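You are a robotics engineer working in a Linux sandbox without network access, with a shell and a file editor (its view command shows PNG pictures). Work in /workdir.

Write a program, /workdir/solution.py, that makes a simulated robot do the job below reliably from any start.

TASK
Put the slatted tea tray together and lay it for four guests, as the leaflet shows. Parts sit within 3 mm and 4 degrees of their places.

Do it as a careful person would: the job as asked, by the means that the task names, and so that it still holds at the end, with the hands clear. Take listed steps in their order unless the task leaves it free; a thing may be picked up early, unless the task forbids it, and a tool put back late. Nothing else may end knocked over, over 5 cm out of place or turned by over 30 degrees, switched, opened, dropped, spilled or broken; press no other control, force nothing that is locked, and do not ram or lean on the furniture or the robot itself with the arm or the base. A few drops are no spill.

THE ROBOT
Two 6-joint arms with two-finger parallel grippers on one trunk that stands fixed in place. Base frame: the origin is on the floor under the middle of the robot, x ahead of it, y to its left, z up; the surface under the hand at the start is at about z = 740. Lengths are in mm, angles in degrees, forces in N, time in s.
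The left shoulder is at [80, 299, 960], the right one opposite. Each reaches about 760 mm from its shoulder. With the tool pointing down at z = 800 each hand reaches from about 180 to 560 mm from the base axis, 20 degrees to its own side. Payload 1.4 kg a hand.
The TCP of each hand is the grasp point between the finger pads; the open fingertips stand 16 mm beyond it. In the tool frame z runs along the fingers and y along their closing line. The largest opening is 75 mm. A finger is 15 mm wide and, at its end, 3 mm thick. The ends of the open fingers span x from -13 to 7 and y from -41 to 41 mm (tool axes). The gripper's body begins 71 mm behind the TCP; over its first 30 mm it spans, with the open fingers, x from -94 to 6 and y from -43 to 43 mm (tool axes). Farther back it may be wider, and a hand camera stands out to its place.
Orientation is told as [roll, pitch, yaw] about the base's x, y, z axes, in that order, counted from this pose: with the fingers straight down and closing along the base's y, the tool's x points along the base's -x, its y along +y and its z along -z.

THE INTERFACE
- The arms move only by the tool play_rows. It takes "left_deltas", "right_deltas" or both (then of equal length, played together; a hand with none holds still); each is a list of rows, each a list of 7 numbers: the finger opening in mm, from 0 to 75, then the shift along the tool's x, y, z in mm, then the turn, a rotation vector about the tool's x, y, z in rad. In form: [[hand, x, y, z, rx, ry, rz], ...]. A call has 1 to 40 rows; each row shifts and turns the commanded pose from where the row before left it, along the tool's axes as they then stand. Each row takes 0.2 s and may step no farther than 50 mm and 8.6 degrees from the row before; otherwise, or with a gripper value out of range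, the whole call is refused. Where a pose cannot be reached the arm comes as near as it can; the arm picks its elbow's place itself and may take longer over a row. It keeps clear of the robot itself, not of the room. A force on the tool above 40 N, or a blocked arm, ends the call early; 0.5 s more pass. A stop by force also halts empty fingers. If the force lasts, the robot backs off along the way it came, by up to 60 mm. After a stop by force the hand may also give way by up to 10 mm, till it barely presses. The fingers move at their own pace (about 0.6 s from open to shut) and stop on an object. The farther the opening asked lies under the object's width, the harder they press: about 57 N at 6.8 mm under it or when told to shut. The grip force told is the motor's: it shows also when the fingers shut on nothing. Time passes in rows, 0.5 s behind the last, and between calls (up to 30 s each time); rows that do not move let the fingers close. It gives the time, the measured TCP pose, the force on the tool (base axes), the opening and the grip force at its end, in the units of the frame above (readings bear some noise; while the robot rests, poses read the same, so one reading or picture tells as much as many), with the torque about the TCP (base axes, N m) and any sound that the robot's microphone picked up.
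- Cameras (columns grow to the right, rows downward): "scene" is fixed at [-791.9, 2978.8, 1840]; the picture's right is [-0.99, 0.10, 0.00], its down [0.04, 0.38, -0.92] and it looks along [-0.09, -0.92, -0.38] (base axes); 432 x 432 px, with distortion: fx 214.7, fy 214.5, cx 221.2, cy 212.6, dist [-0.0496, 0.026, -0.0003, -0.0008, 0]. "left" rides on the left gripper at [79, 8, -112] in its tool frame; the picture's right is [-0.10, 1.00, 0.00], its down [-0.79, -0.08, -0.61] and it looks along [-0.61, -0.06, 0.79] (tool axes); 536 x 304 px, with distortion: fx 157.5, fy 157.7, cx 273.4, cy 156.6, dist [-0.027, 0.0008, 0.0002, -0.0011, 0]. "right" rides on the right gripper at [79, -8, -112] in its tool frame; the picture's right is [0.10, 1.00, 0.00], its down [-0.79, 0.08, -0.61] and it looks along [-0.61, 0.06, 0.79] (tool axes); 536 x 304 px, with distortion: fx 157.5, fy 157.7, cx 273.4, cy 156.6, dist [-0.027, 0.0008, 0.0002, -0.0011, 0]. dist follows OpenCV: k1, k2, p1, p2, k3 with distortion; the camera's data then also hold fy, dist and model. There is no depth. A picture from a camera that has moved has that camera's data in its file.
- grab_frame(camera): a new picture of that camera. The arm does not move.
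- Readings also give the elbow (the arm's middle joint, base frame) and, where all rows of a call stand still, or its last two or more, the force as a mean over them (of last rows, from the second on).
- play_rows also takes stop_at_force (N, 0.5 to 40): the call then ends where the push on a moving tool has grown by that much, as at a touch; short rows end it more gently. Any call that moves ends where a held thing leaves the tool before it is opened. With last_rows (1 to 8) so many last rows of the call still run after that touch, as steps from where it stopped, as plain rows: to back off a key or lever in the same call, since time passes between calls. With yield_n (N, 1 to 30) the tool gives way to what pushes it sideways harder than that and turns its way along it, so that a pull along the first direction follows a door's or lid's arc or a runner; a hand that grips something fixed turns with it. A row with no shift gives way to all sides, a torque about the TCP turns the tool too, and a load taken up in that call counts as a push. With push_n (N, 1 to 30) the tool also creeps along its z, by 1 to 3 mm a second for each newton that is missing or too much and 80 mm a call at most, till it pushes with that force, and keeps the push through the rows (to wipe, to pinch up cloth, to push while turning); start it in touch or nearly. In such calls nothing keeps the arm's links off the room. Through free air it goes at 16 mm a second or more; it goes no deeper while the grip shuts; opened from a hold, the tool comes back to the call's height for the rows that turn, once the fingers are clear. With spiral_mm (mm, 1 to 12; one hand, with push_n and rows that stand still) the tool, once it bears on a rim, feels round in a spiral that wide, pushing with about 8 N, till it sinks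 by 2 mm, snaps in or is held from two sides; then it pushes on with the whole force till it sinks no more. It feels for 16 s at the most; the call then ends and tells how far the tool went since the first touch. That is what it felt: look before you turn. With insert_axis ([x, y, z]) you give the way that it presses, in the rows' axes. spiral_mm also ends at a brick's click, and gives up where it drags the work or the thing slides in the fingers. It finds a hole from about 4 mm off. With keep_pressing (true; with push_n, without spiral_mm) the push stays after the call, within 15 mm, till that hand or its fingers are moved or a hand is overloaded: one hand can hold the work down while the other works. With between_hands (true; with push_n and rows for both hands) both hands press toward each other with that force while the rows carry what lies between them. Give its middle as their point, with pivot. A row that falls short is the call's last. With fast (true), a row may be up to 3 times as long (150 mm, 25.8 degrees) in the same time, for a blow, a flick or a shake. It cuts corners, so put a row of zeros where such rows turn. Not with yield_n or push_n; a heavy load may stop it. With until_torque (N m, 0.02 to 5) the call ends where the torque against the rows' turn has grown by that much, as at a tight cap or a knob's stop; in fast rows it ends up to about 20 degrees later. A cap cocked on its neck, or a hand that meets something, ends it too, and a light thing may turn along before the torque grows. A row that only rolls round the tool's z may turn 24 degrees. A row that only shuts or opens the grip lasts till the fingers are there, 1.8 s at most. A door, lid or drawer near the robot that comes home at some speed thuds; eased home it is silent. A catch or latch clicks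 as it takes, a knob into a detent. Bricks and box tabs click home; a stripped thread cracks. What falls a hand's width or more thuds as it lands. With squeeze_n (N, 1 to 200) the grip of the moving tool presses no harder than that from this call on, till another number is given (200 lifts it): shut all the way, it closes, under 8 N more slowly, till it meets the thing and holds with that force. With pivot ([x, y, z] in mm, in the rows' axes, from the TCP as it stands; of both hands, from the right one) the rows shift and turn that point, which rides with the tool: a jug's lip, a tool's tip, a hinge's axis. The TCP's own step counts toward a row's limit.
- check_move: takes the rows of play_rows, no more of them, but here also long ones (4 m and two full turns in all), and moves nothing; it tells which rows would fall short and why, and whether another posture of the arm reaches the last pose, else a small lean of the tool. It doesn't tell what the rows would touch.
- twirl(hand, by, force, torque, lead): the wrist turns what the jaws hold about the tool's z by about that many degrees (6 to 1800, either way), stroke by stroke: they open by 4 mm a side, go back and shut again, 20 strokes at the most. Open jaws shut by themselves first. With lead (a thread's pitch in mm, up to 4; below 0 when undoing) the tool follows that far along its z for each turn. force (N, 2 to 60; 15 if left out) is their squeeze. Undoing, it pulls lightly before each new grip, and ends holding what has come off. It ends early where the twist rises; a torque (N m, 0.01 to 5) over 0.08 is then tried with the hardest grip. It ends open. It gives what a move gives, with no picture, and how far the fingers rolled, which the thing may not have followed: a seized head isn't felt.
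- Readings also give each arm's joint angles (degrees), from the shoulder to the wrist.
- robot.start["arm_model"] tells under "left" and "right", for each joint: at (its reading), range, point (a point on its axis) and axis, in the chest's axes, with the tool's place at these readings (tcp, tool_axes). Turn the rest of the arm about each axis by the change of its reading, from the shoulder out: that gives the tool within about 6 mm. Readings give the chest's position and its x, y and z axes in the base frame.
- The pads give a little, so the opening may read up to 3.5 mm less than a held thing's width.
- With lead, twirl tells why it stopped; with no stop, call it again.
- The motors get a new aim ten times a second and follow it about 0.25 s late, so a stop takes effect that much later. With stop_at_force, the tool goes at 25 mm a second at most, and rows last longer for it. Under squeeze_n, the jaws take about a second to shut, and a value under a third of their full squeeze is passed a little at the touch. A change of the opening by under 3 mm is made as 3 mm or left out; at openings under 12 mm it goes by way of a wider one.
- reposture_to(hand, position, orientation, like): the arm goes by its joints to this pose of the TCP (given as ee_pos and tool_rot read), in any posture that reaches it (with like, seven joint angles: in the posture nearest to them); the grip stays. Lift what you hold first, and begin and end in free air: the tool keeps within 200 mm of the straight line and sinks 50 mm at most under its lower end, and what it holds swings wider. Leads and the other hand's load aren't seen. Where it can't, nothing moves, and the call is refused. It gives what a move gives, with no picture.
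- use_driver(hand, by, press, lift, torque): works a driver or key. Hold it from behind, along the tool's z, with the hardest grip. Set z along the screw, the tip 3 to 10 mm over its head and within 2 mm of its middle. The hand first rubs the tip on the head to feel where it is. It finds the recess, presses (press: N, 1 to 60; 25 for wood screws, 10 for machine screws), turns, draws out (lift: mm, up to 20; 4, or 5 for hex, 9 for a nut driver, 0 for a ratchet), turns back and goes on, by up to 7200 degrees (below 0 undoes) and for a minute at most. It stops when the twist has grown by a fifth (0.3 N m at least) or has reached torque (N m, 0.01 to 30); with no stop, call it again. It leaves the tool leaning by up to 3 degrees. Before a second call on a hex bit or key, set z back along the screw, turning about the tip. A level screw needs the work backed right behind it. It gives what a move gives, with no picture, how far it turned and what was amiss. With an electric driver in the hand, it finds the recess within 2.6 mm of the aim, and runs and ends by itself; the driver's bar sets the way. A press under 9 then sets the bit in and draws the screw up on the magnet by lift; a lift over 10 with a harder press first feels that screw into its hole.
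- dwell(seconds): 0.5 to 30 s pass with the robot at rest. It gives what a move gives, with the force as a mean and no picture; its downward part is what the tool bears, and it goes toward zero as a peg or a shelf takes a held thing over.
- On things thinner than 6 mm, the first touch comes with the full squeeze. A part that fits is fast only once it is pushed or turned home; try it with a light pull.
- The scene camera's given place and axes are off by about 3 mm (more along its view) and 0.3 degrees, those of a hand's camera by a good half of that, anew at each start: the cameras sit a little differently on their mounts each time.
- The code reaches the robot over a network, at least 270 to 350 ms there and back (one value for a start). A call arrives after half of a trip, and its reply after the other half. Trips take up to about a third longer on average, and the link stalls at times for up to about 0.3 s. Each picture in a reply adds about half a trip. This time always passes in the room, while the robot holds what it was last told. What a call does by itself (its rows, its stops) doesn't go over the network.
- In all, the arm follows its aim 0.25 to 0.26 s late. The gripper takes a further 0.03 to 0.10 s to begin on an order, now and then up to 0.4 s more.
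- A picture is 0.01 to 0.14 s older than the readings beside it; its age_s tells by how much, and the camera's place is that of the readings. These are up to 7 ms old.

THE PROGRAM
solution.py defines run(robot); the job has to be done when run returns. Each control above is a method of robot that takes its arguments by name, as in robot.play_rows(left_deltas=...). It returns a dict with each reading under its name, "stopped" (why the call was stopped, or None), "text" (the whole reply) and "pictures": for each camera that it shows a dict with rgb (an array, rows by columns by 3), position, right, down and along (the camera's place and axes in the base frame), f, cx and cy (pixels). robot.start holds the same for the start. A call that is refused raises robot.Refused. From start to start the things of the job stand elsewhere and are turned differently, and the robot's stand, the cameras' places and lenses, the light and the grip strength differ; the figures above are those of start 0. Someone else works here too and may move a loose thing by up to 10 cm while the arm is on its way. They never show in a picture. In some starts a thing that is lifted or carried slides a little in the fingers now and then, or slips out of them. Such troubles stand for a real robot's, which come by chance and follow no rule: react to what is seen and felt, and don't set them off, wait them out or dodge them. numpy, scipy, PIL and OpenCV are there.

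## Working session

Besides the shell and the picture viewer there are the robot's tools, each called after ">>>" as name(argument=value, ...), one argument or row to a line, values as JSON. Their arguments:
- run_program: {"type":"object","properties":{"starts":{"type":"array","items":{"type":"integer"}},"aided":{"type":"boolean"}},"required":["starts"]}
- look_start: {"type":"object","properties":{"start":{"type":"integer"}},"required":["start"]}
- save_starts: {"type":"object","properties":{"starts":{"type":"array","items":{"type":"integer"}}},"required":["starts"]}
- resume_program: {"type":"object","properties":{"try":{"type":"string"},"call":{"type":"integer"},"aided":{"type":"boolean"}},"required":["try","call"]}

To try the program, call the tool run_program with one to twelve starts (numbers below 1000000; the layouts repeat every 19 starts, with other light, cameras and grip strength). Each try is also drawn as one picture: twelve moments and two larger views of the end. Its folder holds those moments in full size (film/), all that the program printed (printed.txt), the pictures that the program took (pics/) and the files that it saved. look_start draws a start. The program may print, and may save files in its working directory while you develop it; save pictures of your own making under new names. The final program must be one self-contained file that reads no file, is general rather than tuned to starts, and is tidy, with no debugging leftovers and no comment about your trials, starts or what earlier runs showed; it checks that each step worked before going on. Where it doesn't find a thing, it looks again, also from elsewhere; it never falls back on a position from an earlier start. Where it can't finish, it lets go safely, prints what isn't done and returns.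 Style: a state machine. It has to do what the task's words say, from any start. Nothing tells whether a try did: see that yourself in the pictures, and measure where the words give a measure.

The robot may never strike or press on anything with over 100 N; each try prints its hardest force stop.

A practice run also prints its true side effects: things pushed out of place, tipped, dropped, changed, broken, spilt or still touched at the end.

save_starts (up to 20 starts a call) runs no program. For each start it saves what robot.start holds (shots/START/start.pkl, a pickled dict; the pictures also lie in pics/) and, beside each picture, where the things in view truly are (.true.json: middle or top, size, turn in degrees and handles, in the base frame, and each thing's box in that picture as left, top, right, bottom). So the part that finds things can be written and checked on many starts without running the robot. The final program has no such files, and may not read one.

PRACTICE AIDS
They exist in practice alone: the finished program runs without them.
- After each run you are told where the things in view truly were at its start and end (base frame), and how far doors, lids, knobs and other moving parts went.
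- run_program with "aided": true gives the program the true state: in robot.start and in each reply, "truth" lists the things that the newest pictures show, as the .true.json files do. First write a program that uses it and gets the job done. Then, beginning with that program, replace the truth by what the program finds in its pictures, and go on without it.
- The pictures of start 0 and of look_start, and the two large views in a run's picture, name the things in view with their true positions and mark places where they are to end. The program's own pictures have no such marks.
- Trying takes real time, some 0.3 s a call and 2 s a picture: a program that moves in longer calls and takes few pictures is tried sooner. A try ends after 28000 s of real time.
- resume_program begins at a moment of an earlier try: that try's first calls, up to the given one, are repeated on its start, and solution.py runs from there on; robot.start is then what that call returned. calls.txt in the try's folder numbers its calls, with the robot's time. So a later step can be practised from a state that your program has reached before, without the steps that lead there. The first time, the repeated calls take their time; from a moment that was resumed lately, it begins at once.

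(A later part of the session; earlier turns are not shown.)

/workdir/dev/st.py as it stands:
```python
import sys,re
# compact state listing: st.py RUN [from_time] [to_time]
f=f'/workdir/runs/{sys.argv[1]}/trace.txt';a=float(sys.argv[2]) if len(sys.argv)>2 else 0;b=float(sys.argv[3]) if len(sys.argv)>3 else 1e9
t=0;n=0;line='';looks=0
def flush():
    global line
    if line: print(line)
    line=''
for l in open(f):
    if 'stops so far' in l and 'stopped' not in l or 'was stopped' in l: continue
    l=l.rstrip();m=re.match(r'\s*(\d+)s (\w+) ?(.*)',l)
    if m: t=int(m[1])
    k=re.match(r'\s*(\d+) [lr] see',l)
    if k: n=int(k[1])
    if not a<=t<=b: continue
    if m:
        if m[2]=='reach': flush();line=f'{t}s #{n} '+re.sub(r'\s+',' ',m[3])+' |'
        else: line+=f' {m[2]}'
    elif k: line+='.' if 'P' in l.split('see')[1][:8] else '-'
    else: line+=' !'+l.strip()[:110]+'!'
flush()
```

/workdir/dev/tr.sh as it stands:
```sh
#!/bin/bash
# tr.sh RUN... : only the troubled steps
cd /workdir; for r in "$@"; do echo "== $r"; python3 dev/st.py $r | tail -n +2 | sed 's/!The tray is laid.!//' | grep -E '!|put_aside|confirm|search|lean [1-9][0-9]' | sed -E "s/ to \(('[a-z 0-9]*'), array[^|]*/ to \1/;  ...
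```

```bash
cd /workdir; cat src/e_world.py
```

```text
# ------------------------------------------------------------------------------------------------------------- world

SEATED = np.array([0, 0, 0.2, 0.15, 0.15, 0])
LOOSE = np.array([6, 6, 2.5, 4, 4, 6.0])
SCALE_DOUBT = 0.008
KIT_RADIUS = 780.0
LEAFLET_HEIGHT, LEAFLET_SLOPE = 270.0, 2.0
MAP_CORNER, MAP_SIZE, CELL, GRID = np.array([0.0, -1100.0]), np.array([1100, 2200]), 10, 2


def cells_under(points, size):
    return tuple(np.moveaxis(((points[..., :2] - MAP_CORNER) / size).astype(int).clip(0, MAP_SIZE // size - 1), -1, 0))


def relief(parts):
    """A fine map of how high the table and these parts on it stand."""
    heights = np.full(MAP_SIZE // GRID, TABLE, np.float32)
    for part in parts:
        if not isinstance(part.parent, Hand):
            points = apply(part.pose, part.shape.skin if lean(part.pose) < 30 else part.shape.surface)
            np.maximum.at(heights, cells_under(points, GRID), points[:, 2])
    return heights


def differ(shape, A, B, shift, angle):
    """Whether two poses of a shape lie more than a shift or an angle apart."""
    change = inverse(A) @ B
    return length(change[:3, 3]) > shift or max(lean(change), abs(heading(change)) if shape.period else 0) > angle


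def carry_over(T):
    """Turns a small motion of a frame into that of a frame which sits at T in it."""
    back = T[:3, :3].T
    return np.block([[back, -np.radians(back @ np.cross(np.eye(3), T[:3, 3]))], [np.zeros((3, 3)), back]])


class Part:
    """A part lies on the table (no parent), sits on another part, or is in a hand."""

    def __init__(self, shape, slot):
        self.shape, self.slot = shape, slot
        self.parent, self.local = None, None
        self.hits = self.misses = 0
        self.in_view = self.covered = False

    @property
    def pose(self):
        if self.local is None:
            raise Trouble(f"it is not known where the {self.shape.name} is")
        return self.local if self.parent is None else self.parent.pose @ self.local

    @property
    def middle(self):
        return apply(self.pose, self.shape.middle[None])[0]

    @property
    def resting(self):
        """The pose, upright unless the part clearly leans."""
        return upright(self.pose) if lean(self.pose) < 6 else self.pose

    @property
    def stands_on_table(self):
        return self.parent is None and abs(self.local[2, 3] - TABLE) < 2 and lean(self.local) < 2

    @property
    def astray(self):
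        """Whether the part leans, or lies on something other than the table."""
        return self.pose[2, 3] > TABLE + 5 or lean(self.pose) > 6

    @property
    def fallen(self):
        return lean(self.pose) > 45

    @property
    def lost(self):
        return self.local is None or self.misses > 0


class World:
    """A Kalman filter over the arms' errors and the parts' poses, and a map of where the table is bare."""

    def __init__(self, hands):
        n = len(ARM_ERRORS)
        self.hands = hands
        for i, hand in enumerate(hands):
            hand.slot, hand.parent = slice(n * i, n * i + n), None
        shapes = [shape for shape in SHAPES for _ in range(shape.count)]
        self.parts = [Part(shape, slice(2 * n + 6 * i, 2 * n + 6 * i + 6)) for i, shape in enumerate(shapes)]
        self.covariance = np.diag(np.r_[ARM_ERRORS, ARM_ERRORS, np.zeros(6 * len(shapes))] ** 2)
        self.frame = self.parts[0]
        cells = (np.moveaxis(np.indices(MAP_SIZE // CELL), 0, -1) + 0.5) * CELL + MAP_CORNER
        self.cells = np.dstack([cells, np.full(cells.shape[:2], TABLE)])
        self.bare, self.white = np.zeros((2, *cells.shape[:2]), int)
        self.occupied = np.zeros(cells.shape[:2], bool)

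    def of(self, shape):
        return [part for part in self.parts if part.shape is shape]

    def known(self):
        return [part for part in self.parts if part.local is not None]

    def load_on(self, base):
        """The lid or sieve that sits on a vessel, if there is one."""
        return next((part for part in self.known() if part.parent is base and not part.lost), None)

    def is_capped(self, base):
        """Whether a lid or sieve, on a vessel or just over it, hides its best edges."""
        return any(isinstance(base.shape, part.shape.covers) and length(part.middle - base.middle) < 90 and not part.lost
                   for part in self.known() if part.shape is not SLAT)

    def among_kit(self, points):
        """Which points are near enough to the frame not to belong to other work on the table."""
        if self.frame.lost or self.frame.hits < 2:
            return np.ones(points.shape[:-1], bool)
        return length((points - self.frame.middle)[..., :2]) < KIT_RADIUS

    # ---- the filter

    def motion(self, thing):
        """How a part or a hand moves, in its own axes, per unit of the filter's state."""
        J = np.zeros((6, len(self.covariance)))
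        if isinstance(thing, Hand):
            J[:, thing.slot] = thing.sensitivity()
        elif thing is not None:
            J = carry_over(thing.local) @ self.motion(thing.parent)
            J[:, thing.slot] += np.eye(6)
        return J

    def relative_motion(self, parts, hand):
        back, own = inverse(hand.pose), self.motion(hand)
        return np.vstack([self.motion(part) - carry_over(back @ part.pose) @ own for part in parts])

    def blur(self, part, spread):
        """Add doubt to a part's pose: in its own axes or, while it is held, in those of the tool."""
        A = carry_over(part.local if isinstance(part.parent, Hand) else np.eye(4)) * spread
        self.covariance[part.slot, part.slot] += A @ A.T

    def forget(self, part, axes, spread):
        rows = np.arange(part.slot.start, part.slot.stop)[axes]
        self.covariance[rows, :] = self.covariance[:, rows] = 0
        self.covariance[rows, rows] = np.square(spread)

    def attach(self, part, parent):
        """Let a part move with another parent from now on."""
        local = part.pose if parent is None else inverse(parent.pose) @ part.pose
        change = np.eye(len(self.covariance))
        change[part.slot] = self.motion(part) - carry_over(local) @ self.motion(parent)
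        self.covariance = change @ self.covariance @ change.T
        part.parent, part.local = parent, local

    def seat(self, part, height):
        """Take it that a part stands upright at this height over its parent."""
        part.local = flat(*part.local[:2, 3], height, heading(part.local))
        self.forget(part, [2, 3, 4], SEATED[2:5])

    def drop(self, part):
        """Take it that a part has fallen, and lies somewhere under where it was."""
        part.parent, part.local, part.misses = None, flat(*part.pose[:2, 3], TABLE, heading(part.pose)), 1
        self.forget(part, np.arange(6), SEATED + (15, 15, 0, 0, 0, 10))

    def age(self, hand):
        """An arm's wandering error fades and renews itself as the arm moves."""
        if hand.travelled:
            kept, rows = np.exp(-0.03 - hand.travelled / 40), np.arange(hand.slot.start, hand.slot.stop)[WANDER]
            self.covariance[rows, :] *= kept
            self.covariance[:, rows] *= kept
            self.covariance[rows, rows] += (1 - kept ** 2) * ARM_ERRORS[WANDER] ** 2
            hand.errors[WANDER] *= kept
            hand.travelled = 0.0

    def absorb(self, hand, pairs):
        """Update the filter by sightings of parts."""
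        parts, n = [part for part, _ in pairs], 6 * len(pairs)
        information, pull = np.zeros((n, n)), np.zeros(n)
        for i, (part, s) in enumerate(pairs):
            ray, own = np.r_[s.eye, 0, 0, 0], slice(6 * i, 6 * i + 6)
            bias = np.diag(np.r_[[length(s.eye) / 900] * 3, [min(1.0, 20 / max(part.shape.half))] * 3] ** 2)
            damping = np.linalg.inv(np.eye(6) + s.information @ (bias + np.outer(ray, ray) * SCALE_DOUBT ** 2))
            information[own, own], pull[own] = damping @ s.information, damping @ s.pull
        x = np.zeros(len(self.covariance))
        for _ in range(3):
            A, back = self.relative_motion(parts, hand), inverse(hand.camera)
            miss = np.concatenate([difference(s.seen, back @ part.pose) for part, s in pairs])
            gain = self.covariance @ A.T @ np.linalg.inv(np.eye(n) + information @ A @ self.covariance @ A.T)
            step = gain @ (pull + information @ (A @ x - miss)) - x
            x += step
            for other in self.hands:
                other.errors += step[other.slot]
            for part in self.known():
                part.local = part.local @ nudge(step[part.slot])
        self.covariance -= gain @ information @ A @ self.covariance
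        self.covariance = (self.covariance + self.covariance.T) / 2

    # ---- looking

    def look(self, hand, shot=None, fallen=None):
        """Take a picture, follow the known parts in it, and search it for the lost ones, but for a kind that may have fallen over."""
        picture = hand.picture(shot)
        self.age(hand)
        for part in self.known():
            part.in_view = False
            self.blur(part, (0.3, 0.1, 0.3, 0.25, 0.5, 0.25) if part.parent is hand else (0.04, 0.04, 0, 0, 0, 0.03))
        self.track(hand, picture, fallen)
        self.weed()
        for shapes in ((SLAT, PAN, FRAME), (TEAPOT, PITCHER, SIEVE, CUP, LID)):
            self.search(hand, picture, [shape for shape in shapes if shape is not fallen])
        self.map_table(hand, picture)
        picture.camera = hand.camera
        return picture

    def scene(self, hand, but=()):
        back = inverse(hand.camera)
        return [(part.shape, back @ part.pose) for part in self.known() if part not in but and not part.lost]

    def fit(self, hand, picture, parts, extra=0.0):
        A, back = self.relative_motion(parts, hand), inverse(hand.camera)
        covariance = A @ self.covariance @ A.T + np.diag(np.resize(SEATED * 2 + 0.25 + extra, len(A)) ** 2)
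        return align(picture, [(part.shape, back @ part.pose) for part in parts], covariance, self.scene(hand, parts))

    def track(self, hand, picture, fallen):
        back = inverse(hand.camera)
        middles = {part: (back @ part.pose)[:3, 3] for part in self.known()
                   if not part.covered and not (part.lost and part.shape is fallen and part.parent is None)}
        parts = [part for part, at in middles.items() if length(at) < 330 + 5 * max(part.shape.half) and length(at) < 750
                 and at[2] > 0.3 * length(at) - max(part.shape.half)]
        if not parts:
            return
        pairs = list(zip(parts, self.fit(hand, picture, parts)))
        good = [(part, s) for part, s in pairs if s.good and (not part.lost or s.share > 0.3 and s.agreement > 0.72)]
        if good:
            self.absorb(hand, good)
        for part, s in pairs:
            if (part, s) not in good and s.amount > 10 and s.share > 0.25:
                spread = LOOSE * (1, 1, 0, 0, 0, 1) if part.stands_on_table else LOOSE
                wide, = self.fit(hand, picture, [part], spread)
                if wide.good and wide.support > 0.5 and wide.agreement > 0.75 and (wide.share > 0.45 or part.parent is hand):
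                    self.blur(part, spread)
                    self.absorb(hand, [(part, wide)])
                    good.append((part, wide))
                elif s.agreement > 0.7 and not part.lost:
                    self.absorb(hand, [(part, s)])
                    good.append((part, s))
                elif s.share > 0.4 and s.amount > 14 and part.parent is not hand and s.eye[2] > 0.3 * length(s.eye):
                    part.misses += not (part.fallen and s.inside > 0.5 or self.is_capped(part) and s.agreement > 0.25)
            if part.parent is hand and part not in dict(good):
                good += self.find_in_hand(hand, picture, part)
        for part, s in good:
            part.hits, part.misses, part.in_view, part.sighting = part.hits + 1, 0, True, s
            if isinstance(part.parent, Part):
                part.parent.misses = 0

    def weed(self):
        """Give up parts that are far from the kit and, of two that have come to follow the same thing, the less seen."""
        for part in self.known():
            if part.parent is None and not self.among_kit(part.middle):
                part.local, part.in_view = None, False
        for a, b in permutations(self.parts, 2):
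            if a.shape is b.shape and not a.lost and b.local is not None and b.parent is None:
                if length(a.middle - b.middle) < 9 and (a.parent or a.hits >= b.hits):
                    b.local, b.in_view = None, False

    def compare(self, hand, picture, part, options, spread=LOOSE / 2):
        """Sightings of a part at some poses in the tool's axes, and a score for each."""
        others, covariance = self.scene(hand, [part]), np.diag(spread) ** 2
        tries = [align(picture, [(part.shape, inverse(hand.mount) @ option)], covariance, others)[0] for option in options]
        return tries, np.array([s.good * (s.agreement + 0.3 * s.support) * s.amount / (s.amount + 3) for s in tries])

    def find_in_hand(self, hand, picture, part, options=None):
        """Try other poses for a held part: by default, those after a slide in the fingers and a swing between them."""
        if options is None:
            down = -hand.pose[2, :3]
            options = [pose(slide * down) @ pose((0, 0, 8), turn(1, swing)) @ flat(0, 0, -8) @ part.local
                       for slide in np.arange(0, 0.7 * part.shape.height + 1, 8) for swing in range(-45, 46, 15)]
        tries, scores = self.compare(hand, picture, part, options, LOOSE / 1.5)
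        s = tries[scores.argmax()]
        if scores.max() < 0.8:
            return []
        part.local = hand.mount @ s.seen
        self.blur(part, LOOSE)
        self.absorb(hand, [(part, s)])
        return [(part, s)]

    def check_heading(self, hand, picture, part):
        """From close by, make sure of which way a lip or a spout points."""
        if part.shape.period == 360 and part.in_view and part.shape.opens_to(part.sighting.eye):
            turns = flat(0, 0, 0, np.arange(0, 360, 15))
            tries, scores = self.compare(hand, picture, part, inverse(hand.pose) @ part.pose @ turns, (0.7, 0.7, 0.7, 0.7, 0.7, 6))
            if scores.max() > max(1.02, scores[[-1, 0, 1]].max() + 0.06):
                part.local = part.local @ turns[scores.argmax()]
                self.forget(part, [5], 10)
                self.absorb(hand, [(part, tries[scores.argmax()])])

    def expected(self, hand, picture):
        """For each colour, the pixels that the parts which are not lost account for."""
        masks = {colour: np.zeros_like(picture.blind) for colour in picture.colours}
        for shape, seen in self.scene(hand):
            solid = np.vstack([shape.extremes, shape.surface[:300]])
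            for colour, mask in masks.items():
                if colour in (COLOUR[shape.contrast], "wood") or shape is SLAT:
                    picture.paint(mask, apply(seen, solid), int(shape is not SLAT or colour in ("yellow", "wood")))
        return {colour: cv2.dilate(mask, np.ones((7, 7), np.uint8)) > 0 for colour, mask in masks.items()}

    def guesses(self, hand, picture, shape, patch):
        """Poses at which a shape might make a patch; an oblong's y axis points away from the robot."""
        camera = hand.camera
        rays = picture.rays(cv2.convexHull(cv2.findNonZero(patch))[:, 0]) @ camera[:3, :3].T
        for level in self.levels(shape, camera[:3, 3], rays.mean(0)) if rays[:, 2].max() < -0.2 else ():
            ground = camera[:3, 3] + rays * (level + shape.waist - camera[2, 3]) / rays[:, 2:]
            (x, y), sides, angle = cv2.minAreaRect(ground[:, :2].astype(np.float32))
            short, long = np.array(sorted(sides)) / 2 / sorted(shape.half)
            if not (0.45 < long < 2.6 and 0.5 < short < 2.0) or length(np.array([x, y]) - camera[:2, 3]) > 620:
                continue
            if shape.period == 180:
                yaws = [(angle + 90 * ((sides[0] > sides[1]) != (shape.half[0] > shape.half[1]))) % 180 - 180]
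            else:
                yaws = np.arange(0, 360, 30) if shape.period else [0.0]
                depth = cv2.distanceTransform(np.pad(patch, 1), cv2.DIST_L2, 5)[1:-1, 1:-1]
                ray = camera[:3, :3] @ picture.rays(np.argwhere(depth > 0.8 * depth.max()).mean(0)[None, ::-1])[0]
                x, y, _ = camera[:3, 3] + ray * (level + shape.waist - camera[2, 3]) / ray[2]
            yield from (flat(x, y, level, yaw) for yaw in yaws)

    def levels(self, shape, eye, ray):
        """The heights at which a part seen along this ray may stand."""
        if shape is not FRAME and self.frame.local is not None:
            spot = apply(inverse(self.frame.pose), (eye + ray * (TABLE + FRAME.height + shape.waist - eye[2]) / ray[2])[None])[0]
            if (np.abs(spot[:2]) < np.array(FRAME.half) + 10).all():
                return TABLE, TABLE + FRAME.floor + 1, TABLE + FRAME.ledge_top, TABLE + FRAME.height
        return TABLE,

    def candidates(self, hand, picture, shape, expected):
        """Sightings of an upright shape in the patches of its colour that no known part accounts for, with score and level."""
        colour = COLOUR[shape.contrast]
        mask = (picture.colours[colour] & ~expected[colour] & (picture.blind == 0)).astype(np.uint8)
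        mask = cv2.morphologyEx(cv2.morphologyEx(mask, cv2.MORPH_CLOSE, np.ones((2, 2))), cv2.MORPH_OPEN, np.ones((3, 3)))
        guesses = [guess for patch in pieces(mask) for guess in self.guesses(hand, picture, shape, patch)]
        guesses += [raised(base.pose, base.shape.height - shape.plug) for base in self.known()
                    if shape in (SIEVE, LID) and base.in_view and isinstance(base.shape, shape.covers)]
        back, others, own = inverse(hand.camera), self.scene(hand), self.motion(hand)
        for guess in guesses:
            A = carry_over(inverse(hand.pose) @ guess) @ own
            doubt = np.sqrt(np.diag(A @ self.covariance @ A.T)).clip(0, 15)
            spread = np.r_[9, 9, doubt[2] + 0.5, doubt[3:5] + 0.3, 4 if shape.period == 180 else 12]
            s, = align(picture, [(shape, back @ guess)], np.diag(spread) ** 2, others)
            if s.good and s.share > 0.55 and s.agreement > 0.72 and s.inside > 0.55 and s.outside < 0.35:
                yield s.agreement + 0.1 * s.share, s, guess[2, 3]

    def search(self, hand, picture, shapes):
        shapes = [shape for shape in shapes if any(part.lost and part.parent is not hand for part in self.of(shape))]
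        if not shapes:
            return
        expected, pairs = self.expected(hand, picture), []
        found = [candidate for shape in shapes for candidate in self.candidates(hand, picture, shape, expected)]
        for _, s, level in sorted(found, key=lambda candidate: -candidate[0]):
            at = hand.camera @ s.fitted
            gaps = {part: length(part.middle - apply(at, s.shape.middle[None])[0]) for part in self.known()}
            free = [part for part in self.of(s.shape) if part.lost and part.parent is not hand]
            rivals = [part for part, gap in gaps.items() if gap < (12 if s.shape is SLAT else 27) and not part.lost
                      and (part.shape is s.shape or part.shape.period != 180)]
            if not free or rivals or not self.among_kit(at[:3, 3]) or any(s.overlaps(other) for _, other in pairs):
                continue
            part = min(free, key=lambda p: gaps.get(p, 150))
            part.parent, part.local = None, flat(*at[:2, 3], level, heading(at))
            self.forget(part, np.arange(6), SEATED + (60, 60, 0, 0, 0, 15) if level == TABLE else LOOSE * (10, 10, 2, 1, 1, 2))
            part.hits, part.misses, part.in_view, part.sighting = 1, 0, True, s
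            pairs.append((part, s))
        if pairs:
            self.absorb(hand, pairs)

    def locate(self, part, hand, pictures):
        """Find a lost part, however it lies, in some pictures; failing that, keep the best clue to where it is."""
        if not part.lost or part is self.frame:
            return
        evidence = Evidence(self, part.shape, pictures)
        clues = evidence.clues()
        if not len(clues):
            return
        merit, T = evidence.best_pose(clues)
        if merit < 0.8:
            part.parent, part.local = None, flat(*clues[0, :2], TABLE)
            return
        if part.shape is not SLAT and abs(T[2, 2]) > 0.95:
            T = T @ pose(part.shape.middle) @ nudge(np.r_[0, 0, 0, np.degrees(np.cross(UP, T[2, :3]) * T[2, 2])]) @ pose(-part.shape.middle)
        part.parent, part.local, part.hits, part.misses = hand, inverse(hand.pose) @ T, len(pictures), 0
        self.forget(part, np.arange(6), 2.5 * np.r_[1, 1, 1, part.shape.wobble])
        self.attach(part, None)
        if not part.astray:
            self.seat(part, TABLE)

    def map_table(self, hand, picture):
        """Count, for each cell of the table, how often it showed bare wood or something white and unknown."""
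        for part in self.known():
            if part.in_view and part.hits > 1 and part.parent is None:
                self.occupied[cells_under(apply(part.pose, part.shape.skin[::9]), CELL)] = True
        if sum(part.in_view for part in self.known()) < 3:
            return
        Q = apply(inverse(hand.camera), self.cells.reshape(-1, 3))
        pixels = picture.project(Q)
        clear = picture.shows(Q) & (length(Q) < min(800, 3.3 * (hand.camera[2, 3] - TABLE)))
        clear &= ~picture.lookup(self.expected(hand, picture)["wood"], pixels)
        wood = cv2.erode(cv2.medianBlur(picture.colours["wood"].astype(np.uint8), 5), np.ones((3, 3))) > 0
        self.bare += (clear & picture.lookup(wood, pixels)).reshape(self.bare.shape)
        self.white += (clear & picture.lookup(picture.pale, pixels)).reshape(self.bare.shape)

    def leaflet(self):
        """How high the leaflet may stand over each cell: it is white, stands behind the frame and leans back."""
        spots = apply(inverse(self.frame.pose), self.cells) if self.frame.local is not None else 0 * self.cells
        white = (spots[..., 1] > 200) & (self.white > self.bare) & (cv2.dilate(self.occupied.astype(np.uint8), np.ones((3, 3))) == 0)
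        for operation, size in ((cv2.MORPH_OPEN, 3), (cv2.MORPH_CLOSE, 7), (cv2.MORPH_OPEN, 9)):
            white = cv2.morphologyEx(white.astype(np.uint8), operation, np.ones((size, size)))
        near = (white > 0) & (np.abs(spots[..., 0]) < 350)
        if not near.any():
            return white * np.float32(LEAFLET_HEIGHT)
        depths = [spots @ turn(2, angle)[:, 1] for angle in range(-30, 31, 2)]
        depth = max((depth - depth[near].min() for depth in depths), key=lambda depth: np.exp(-depth[near] / 20).sum())
        rise = np.where(depth > -15, LEAFLET_SLOPE * (depth + 18), np.inf)
        return (cv2.dilate(white, np.ones((3, 3))) * np.minimum(rise, LEAFLET_HEIGHT)).astype(np.float32)

    def table(self):
        return cv2.morphologyEx(((self.bare > self.white) | self.occupied).astype(np.uint8), cv2.MORPH_CLOSE, np.ones((3, 3))) > 0

    def work_area(self):
        """The cells of bare table among the places where parts have been seen."""
        hull = np.zeros(self.bare.shape, np.uint8)
        cv2.fillConvexPoly(hull, cv2.convexHull(np.argwhere(self.occupied)[:, ::-1].astype(np.int32)), 1)
        return (cv2.dilate(hull, np.ones((11, 11))) > 0) & self.table()


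class Evidence:
    """What some pictures of the table say together about where a missing part lies, at whatever lean."""

    def __init__(self, world, shape, pictures):
        self.shape, self.parts = shape, [part for part in world.known() if not part.lost]
        self.heights, self.table, self.rng = relief(self.parts), world.table() & world.among_kit(world.cells), np.random.default_rng(0)
        self.views = [(picture, *self.votes(picture)) for picture in pictures]
        self.body = shape.surface[:100]

    def votes(self, picture):
        """For each pixel: whether it speaks for the part or against it, and how far off the known things are."""
        colour = COLOUR[self.shape.contrast]
        depths = np.full((2, *picture.blind.shape), 9999, np.float32)
        for part in self.parts:
            Q = apply(inverse(picture.camera) @ part.pose, np.vstack([part.shape.skin, part.shape.surface]))
            Q = Q[Q[:, 2] > 20]
            column, row = np.clip(picture.project(Q).round(), 0, picture.size - 1).astype(int).T
            np.minimum.at(depths[int(COLOUR[part.shape.contrast] == colour)], (row, column), length(Q))
        unlike, alike = cv2.erode(depths[0], np.ones((3, 3))), cv2.erode(depths[1], np.ones((5, 5)))
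        votes = np.where(picture.colours[colour], alike >= unlike, -1) * (picture.blind == 0)
        return np.pad(cv2.blur(votes.astype(np.float32), (3, 3))[1:-1, 1:-1], 1), np.minimum(unlike, alike)

    def at(self, points):
        """The votes for some points; the background beyond the table has none to give."""
        total = -2.0 * len(self.views) * (points[..., 2] < self.heights[cells_under(points, GRID)] - 2)
        for picture, votes, depths in self.views:
            eye, Q = picture.camera[:3, 3], apply(inverse(picture.camera), points)
            pixels = picture.project(Q)
            ground = eye + (points - eye) * (eye[2] - TABLE) / np.maximum(eye[2] - points[..., 2:], 1)
            seen = (Q[..., 2] > 20) & (length(Q) < picture.lookup(depths, pixels) + 5)
            total += seen * np.minimum(picture.lookup(votes, pixels), self.table[cells_under(ground, CELL)])
        return total

    def clues(self):
        """The points in space that most pictures speak for, the best one first."""
        points = [np.zeros((1, 3))]
        for picture, votes, _ in self.views:
            rays = picture.rays(self.rng.permutation(np.argwhere(votes > 0.6))[:3000, ::-1]) @ picture.camera[:3, :3].T
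            rays = rays[rays[:, 2] < -0.4]
            drops = TABLE + self.rng.uniform(0, 120, (12, len(rays), 1)) - picture.camera[2, 3]
            points.append((picture.camera[:3, 3] + rays * drops / rays[:, 2:]).reshape(-1, 3))
        points = np.vstack(points)
        votes = self.at(points)
        return points[np.argsort(-votes)[:min(300, (votes > max(0.7, 0.6 * votes.max())).sum())]]

    def scores(self, T):
        points = apply(T, self.shape.extremes), apply(T, self.body)
        gap = np.minimum(*((p[..., 2] - self.heights[cells_under(p, GRID)]).min(-1) for p in points))
        return self.at(points[1]).mean(-1) - 0.04 * np.abs(gap) - 9 * (lean(T) > self.shape.most_lean)

    def rough_poses(self, clues, at_rest):
        """Unlike poses in which the part takes in the clues, lies on something and keeps out of what is seen to be empty:
        either as it would rest on a level top, or at any lean."""
        yaw, roll = self.rng.uniform(0, 360, (2, 4000))
        leans = self.rng.choice(self.shape.rests, 4000) if at_rest else self.rng.uniform(0, self.shape.most_lean, 4000)
        R, middle = turn(2, yaw) @ turn(0, leans) @ turn(2, roll), pose(self.shape.middle)
        T = pose(self.rng.choice(clues, len(R)) - (R @ self.rng.choice(self.body, len(R))[..., None])[..., 0], R)
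        order = np.argsort(-self.scores(T))
        T = T[np.concatenate([order[leans[order] // 45 == band][:12] for band in range(5)])]
        for spread in np.geomspace(6, 1, 16):
            steps = self.rng.normal(0, spread, (len(T), 16, 6)) * (self.rng.random((len(T), 16, 6)) < 0.5)
            steps[:, 0] = 0
            steps[..., 3:] = steps[..., 5:] * T[:, None, 2, :3] * self.shape.wobble[2] if at_rest else steps[..., 3:] * self.shape.wobble
            tries = T[:, None] @ middle @ nudge(steps.reshape(-1, 6)).reshape(-1, 16, 4, 4) @ inverse(middle)
            scores = self.scores(tries)
            T, scores = tries[np.arange(len(T)), scores.argmax(1)], scores.max(1)
        chosen = []
        for i in np.argsort(-scores):
            if scores[i] > max(0.4 * scores.max(), 0) and all(differ(self.shape, T[i], other, 10, 18) for other in chosen):
                chosen.append(T[i])
        return chosen[:9]

    def best_pose(self, clues):
        """The pose of most merit; a lip or a spout hardly shows in the rough poses, so it is tried all round."""
        def best(poses):
            return max(map(self.refined, poses), key=lambda fit: fit[0], default=(0, None))

        merit, T = best(self.rough_poses(clues, True) + self.rough_poses(clues, False))
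        return best(T @ flat(0, 0, 0, np.arange(0, 360, 20))) if merit and self.shape.period == 360 else (merit, T)

    def refined(self, T):
        """The pose near by whose outline best fits all pictures, and its merit, which is less where it looks unsteady."""
        for spread in (3.0, 1.5, 0.7):
            doubt = np.diag(spread * np.r_[1, 1, 1, self.shape.wobble]) ** 2
            information, pull, found, amount = np.linalg.inv(doubt), np.zeros(6), 0.0, 15.0
            for picture, _, _ in self.views:
                back = inverse(picture.camera)
                s, = align(picture, [(self.shape, back @ T)], doubt, [(part.shape, back @ part.pose) for part in self.parts])
                information += s.information
                pull += s.pull + s.information @ difference(back @ T, s.seen)
                found, amount = found + s.agreement * s.amount, amount + s.amount
            T = T @ nudge(np.linalg.solve(information, pull))
        unsteady = min(18, *np.abs(lean(T) - self.shape.rests))
        return found / amount + 0.4 * self.scores(T) / len(self.views) - 0.006 * unsteady, T
```

```bash
cd /workdir; cat src/z_dev.py; dev/tr.sh 029_start113 | cut -c1-220 | head -120
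```

```text
# ---- dev hooks
import pickle, time as _time, traceback, builtins
_trace=[]
def print(*a):
    if not _trace: _trace.append(open('trace.txt','w'))
    builtins.print(*a,file=_trace[0],flush=True)
    if str(a[0]).startswith(('SUMMARY','Traceback')): builtins.print(*a)
np.set_printoptions(linewidth=220, suppress=True, precision=1)
_NAME={'clay teapot':TEAPOT,'clay teapot lid':LID,'tasting cup':CUP,'tea pitcher':PITCHER,'tea sieve':SIEVE,'slat':SLAT,'drip pan':PAN,'tea tray frame':FRAME}
class _Rec:
    def __init__(s,robot): s.r=robot;s.Refused=robot.Refused;s.start=robot.start;s.log=[];s.n=0;s.truth=robot.start.get('truth');s.t=0
    def __getattr__(s,name):
        def call(**k):
            try: o=getattr(s.r,name)(**k)
            except s.Refused as e: s.log.append((name,k,str(e)));print('   REFUSED',name,e);raise
            s.n+=1;s.t=o.get('time',s.t)
            if name=='grab_frame': s.truth=o.get('truth')
            s.log.append((name,k,{a:({c:{x:y for x,y in p.items() if x!='rgb'} for c,p in b.items()} if a=='pictures' else b) for a,b in o.items()}))
            extra=[l for l in o['text'].split('\n') if not l.startswith(('time','left_','right_','chest')) and 'joints allow' not in l and 'stops so far' not in l] if name!='grab_frame' else []
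            if extra: print('   TEXT',s.n,extra)
            return o
        return call
def _truth_of(rec,part,ref=None):
    ts=[t for t in rec.truth or [] if _NAME.get(t['name']) is part.shape]
    if not ts or part.local is None: return None
    t=min(ts,key=lambda t:length(np.array(t['centre'][:2])-part.pose[:2,3]))
    return t if length(np.array(t['centre'][:2])-part.pose[:2,3])<35 else None
def _rel(rec,job):
    p,st=job.part,job.stop
    if p is None or p.local is None: return ''
    s=''
    if st is not None and (st.base is None or st.base.local is not None) and length((off:=inverse(st.pose)@p.pose)[:2,3])<30:
        s=f" est {off[:3,3]} yaw {wrap(heading(off),p.shape.period or 1e-9):.1f} lean {lean(off):.1f}"
        t,b=_truth_of(rec,p),st.base and _truth_of(rec,st.base)
        if t and b:
            by=b['yaw']+(180 if st.base.shape is FRAME and abs(wrap(b['yaw']-heading(st.base.pose)))>90 else 0)
            o=inverse(flat(*b['centre'][:2],b['centre'][2]-st.base.shape.height/2,by)@st.place)@flat(*t['centre'][:2],t['centre'][2]-p.shape.height/2,t['yaw'])
            s+=f" TRUE {o[:3,3]} yaw {wrap(heading(o),p.shape.period or 1e-9):.1f} tilt {t.get('tilt')}"
    if job.hand and job.grip is not None and p.parent is not job.hand:
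        if job._state in('reach','grasp'): s+=f" grasp {difference(job.hand.pose,job.grasp_pose())}"
    if p.parent is job.hand: s+=f" inhand {difference(job.grips.held[job.grip],inverse(p.local))}"
    if job._state in('reach','grasp','recover','search','check') and (t:=_truth_of(rec,p)): s+=f" M{p.middle} L{lean(p.pose):.0f} T{t['centre']} {t['yaw']} {t['tilt']}"
    return s
def run(robot):
    rec=_Rec(robot);job=Job(rec);job._state='';job._tr=job._n=0;looks=[];look=job.world.look
    def logged(hand,shot=None,fallen=None):
        t0=_time.time();pic=look(hand,shot,fallen);W=job.world;p=job.part
        looks.append(dict(n=0 if shot else rec.n,side=hand.side,state=job._state,cam=hand.camera,mount=hand.mount,width=hand.width,truth=rec.truth,parts=[(q.shape.name,q.pose,q.in_view,q.lost) for q in W.known()]))
        sg=getattr(p,'sighting',None)
        print(f"   {looks[-1]['n']:4d} {hand.side[0]} see {sum(q.in_view for q in W.parts):2d}{'F' if W.frame.in_view else ' '}",'' if p is None else f"{'P%.2f'%sg.agreement if p.in_view else '--'}",[q.shape.name for q in W.known() if q.lost] or '',_rel(rec,job))
        return pic
    job.world.look=logged
    for name in 'survey choose confirm search reach grasp carry put_aside set_aside set_down let_go check inspect finish recover give_up feel_in'.split():
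        def wrapped(f=getattr(job,name),name=name):
            job._state=name;info='';job._n+=1;job._tr+=name=='recover'
            if name=='reach':
                G=job.grips.held[job.grip];info=f"{job.goal.name} {job.hand.side} fam {(GRIPS[job.part.shape]+[None]*5+PINCHES[job.part.shape]).index(job.grips)} at {job.part.pose[:3,3]} lean {lean(job.part.pose):.0f} tilt {180-lean(job.part.pose@G):.0f} to {job.stop and (job.stop.name,job.stop.pose[:2,3])}"
            if name in('carry','check'): info=f'width {job.hand.width}'
            if name not in('choose','let_go'): print(f'{rec.t:6.0f}s {name} {info}')
            return f()
        wrapped.__name__=name;setattr(job,name,wrapped)
    if 'DEV' in globals(): DEV(job,rec)
    try: job.run()
    except Exception: print(traceback.format_exc())
    finally:
        pickle.dump(dict(log=rec.log,looks=looks,start={k:v for k,v in robot.start.items() if k!='pictures'},bare=job.world.bare,white=job.world.white),open('log.pkl','wb'))
        print('SUMMARY',f'troubles {job._tr} states {job._n}',[(g.name,g.tries) for g in job.goals if g.tries!=1],'undone',[g.name for g in job.goals if not g.done])
== 029_start113
1377s #908 cup 3 left fam 0 at [341 335 792] lean 11 tilt 11 to 'cup 3'|. grasp.. carry.. set_down.............. check....
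1453s #963 cup 3 left fam 0 at [345 332 792] lean 13 tilt 13 to 'cup 3'|. grasp... carry.. set_down......... check....
1520s #1009 cup 3 left fam 0 at [343 332 792] lean 13 tilt 13 to 'cup 3'|. grasp.. carry.. set_down.... check....
1569s #1040 cup 3 left fam 0 at [345 332 792] lean 12 tilt 12 to 'cup 3'|. grasp.... carry.. set_down.. check....
1705s #1123 cup 4 left fam 0 at [628 698 739] lean 1 tilt 59 to 'table'|. grasp-- !grasp: the cup is not where it was! recover.
1722s #1133 cup 4 left fam 0 at [628 699 739] lean 1 tilt 59 to 'table'|. grasp- !grasp: the cup is not where it was! recover.
1728s #1139 cup 4 left fam 1 at [628 699 739] lean 1 tilt 59 to 'table'|. grasp--- !grasp: the cup is not where it was! recover.
1844s #1216 cup 3 left fam 0 at [344 337 789] lean 1 tilt 1 to 'cup 3'|. grasp.. carry. put_aside carry.. set_aside.. check..
1886s #1238 cup 3 left fam 0 at [333. 165. 740] lean 0 tilt 0 to 'cup 3'|. grasp... carry.. set_down................. check.... give_up finish !Not done: cup 3! 
```

```bash
cd /workdir; python3 dev/st.py 029_start113 | cut -c1-200 | head -70; grep -n "slat 5" runs/029_start113/trace.txt
```

```text
 survey----------
47s #21 drip pan left fam 0 at [398.8 614.4 740.1] lean 0 tilt 0 to ('drip pan', array([390.6, 363.9])) |. grasp.. carry.. set_down... check..
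83s #44 slat 1 left fam 0 at [302.8 28.7 740. ] lean 0 tilt 0 to ('slat 1', array([387.9, 464.5])) |. grasp... carry.. set_down....... feel_in......... feel_in....... feel_in......... check..
228s #146 slat 2 left fam 0 at [369. 86.8 740.1] lean 0 tilt 0 to ('slat 2', array([388.3, 425.8])) |. grasp.... carry.. set_down.. check..
269s #173 slat 3 left fam 0 at [432.2 85.8 740.1] lean 0 tilt 0 to ('slat 3', array([389.6, 386.4])) |. grasp...... carry.. set_down....... feel_in........ feel_in. check..
366s #243 slat 4 left fam 0 at [501.2 108. 740. ] lean 0 tilt 0 to ('slat 4', array([391.4, 346.6])) |. grasp... carry.. set_down....... feel_in. check..
427s #284 slat 5 left fam 0 at [578. 181.2 740. ] lean 1 tilt 10 to ('slat 5', array([393.5, 306. ])) |.
432s #286 slat 5 left fam 0 at [579. 180.2 739.9] lean 1 tilt 10 to ('slat 5', array([394. , 305.6])) |.
442s #288 slat 5 left fam 0 at [579.9 180.2 739.8] lean 1 tilt 1 to ('slat 5', array([393.6, 305.2])) |.
452s #290 slat 5 left fam 0 at [580.4 179.7 739.8] lean 1 tilt 20 to ('slat 5', array([394.1, 305. ])) |.
462s #292 slat 5 left fam 0 at [581. 179.1 739.7] lean 1 tilt 1 to ('slat 5', array([394.7, 304.6])) |. grasp..... carry.. set_down....... check..
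533s #337 slat 6 right fam 2 at [665.8 28.9 739.5] lean 1 tilt 50 to ('table', array([515., 135.])) |. grasp........ carry.. set_aside.... check..
599s #384 slat 6 left fam 0 at [517.4 140.7 740. ] lean 0 tilt 0 to ('slat 6', array([397.6, 266.7])) |. grasp.... carry.. set_down....... feel_in......... feel_in..... check..
704s #461 pitcher left fam 0 at [ 367.7 -121.1 740.1] lean 0 tilt 20 to ('pitcher', array([430.8, 308.1])) |. grasp..... carry.- set_down------. check....
779s #510 pitcher left fam 0 at [433.8 310.5 788.6] lean 1 tilt 1 to ('pitcher', array([430.4, 308.3])) |. grasp.. carry.. set_down....... check....
839s #550 pitcher left fam 0 at [432.8 310. 788.7] lean 1 tilt 1 to ('pitcher', array([430.2, 307.9])) |. grasp... carry.. set_down...... check....
898s #590 pitcher left fam 0 at [432.7 308.7 788.7] lean 1 tilt 1 to ('pitcher', array([430.2, 307.7])) |. grasp.. carry.. set_down.... check..
939s #617 teapot left fam 1 at [381.1 890.7 740.1] lean 0 tilt 50 to ('table', array([335., 675.])) |. grasp........ carry.. set_aside.... check..
1000s #662 teapot left fam 0 at [339.6 678.8 740.2] lean 0 tilt 0 to ('teapot', array([424.7, 427.7])) |. grasp... carry.. set_down.... check..
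1051s #692 sieve right fam 0 at [ 489.4 -124.5 740.4] lean 0 tilt 0 to ('table', array([395., -15.])) |. grasp... carry.. set_aside... check..
1095s #720 sieve left fam 0 at [395. -14.4 740. ] lean 0 tilt 0 to ('sieve', array([432.4, 309. ])) |. grasp... carry.. set_down... check..
1136s #748 lid left fam 0 at [352.9 782.6 740.2] lean 1 tilt 30 to ('lid', array([423.9, 428.1])) |. grasp........ carry.. set_down....... check..
1209s #802 cup 1 left fam 0 at [540. 421. 739.7] lean 1 tilt 1 to ('cup 1', array([340.7, 457.4])) |. grasp.... carry.. set_down... check..
1258s #832 cup 2 left fam 0 at [528.6 314.1 739.8] lean 0 tilt 0 to ('cup 2', array([343.5, 395.3])) |. grasp..... carry.. set_down... check..
1311s #865 cup 3 left fam 0 at [538.9 495.5 739.4] lean 1 tilt 20 to ('cup 3', array([347. , 333.3])) |. grasp.... carry.. set_down....... check....
1377s #908 cup 3 left fam 0 at [341.9 335.7 792.7] lean 11 tilt 11 to ('cup 3', array([346.9, 333.7])) |. grasp.. carry.. set_down.............. check....
1453s #963 cup 3 left fam 0 at [345.5 332.4 792.4] lean 13 tilt 13 to ('cup 3', array([346.7, 333.6])) |. grasp... carry.. set_down......... check....
1520s #1009 cup 3 left fam 0 at [343.8 332.2 792.4] lean 13 tilt 13 to ('cup 3', array([346.5, 333.4])) |. grasp.. carry.. set_down.... check....
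1569s #1040 cup 3 left fam 0 at [345.7 332.9 792.1] lean 12 tilt 12 to ('cup 3', array([346.3, 333.3])) |. grasp.... carry.. set_down.. check....
1618s #1071 cup 3 left fam 0 at [348.1 336.8 789.2] lean 0 tilt 0 to ('cup 3', array([346.2, 333.3])) |. grasp.. carry.. set_down.... check....
1671s #1102 cup 3 left fam 0 at [342.9 325. 789.5] lean 0 tilt 0 to ('cup 3', array([346. , 333.3])) |. grasp.. carry.. set_down.. check..
1705s #1123 cup 4 left fam 0 at [628.1 698.9 739.7] lean 1 tilt 59 to ('table', array([455., 555.])) |. grasp-- !grasp: the cup is not where it was! recover.
1722s #1133 cup 4 left fam 0 at [628.3 699.2 739.7] lean 1 tilt 59 to ('table', array([455., 555.])) |. grasp- !grasp: the cup is not where it was! recover.
1728s #1139 cup 4 left fam 1 at [628.6 699.4 739.6] lean 1 tilt 59 to ('table', array([455., 555.])) |. grasp--- !grasp: the cup is not where it was! recover.
1746s #1152 cup 4 left fam 1 at [628.7 699.5 739.6] lean 1 tilt 58 to ('table', array([455., 555.])) |. grasp----.- carry.. set_aside..-- check..
1798s #1191 cup 4 left fam 0 at [457.9 553.8 740. ] lean 0 tilt 0 to ('cup 4', array([349.1, 271.3])) |. grasp... carry.. set_down.. check..
1844s #1216 cup 3 left fam 0 at [344.3 337.1 789.3] lean 1 tilt 1 to ('cup 3', array([346.2, 333.4])) |. grasp.. carry. put_aside carry.. set_aside.. check..
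1886s #1238 cup 3 left fam 0 at [333. 165. 740.1] lean 0 tilt 0 to ('cup 3', array([346.1, 333.4])) |. grasp... carry.. set_down................. check.... give_up finish !Not done: cup 3! !SUMMARY tr
147:   427s reach slat 5 left fam 0 at [578.  181.2 740. ] lean 1 tilt 10 to ('slat 5', array([393.5, 306. ]))
149:   432s reach slat 5 left fam 0 at [579.  180.2 739.9] lean 1 tilt 10 to ('slat 5', array([394. , 305.6]))
151:   442s reach slat 5 left fam 0 at [579.9 180.2 739.8] lean 1 tilt 1 to ('slat 5', array([393.6, 305.2]))
153:   452s reach slat 5 left fam 0 at [580.4 179.7 739.8] lean 1 tilt 20 to ('slat 5', array([394.1, 305. ]))
155:   462s reach slat 5 left fam 0 at [581.  179.1 739.7] lean 1 tilt 1 to ('slat 5', array([394.7, 304.6]))
```

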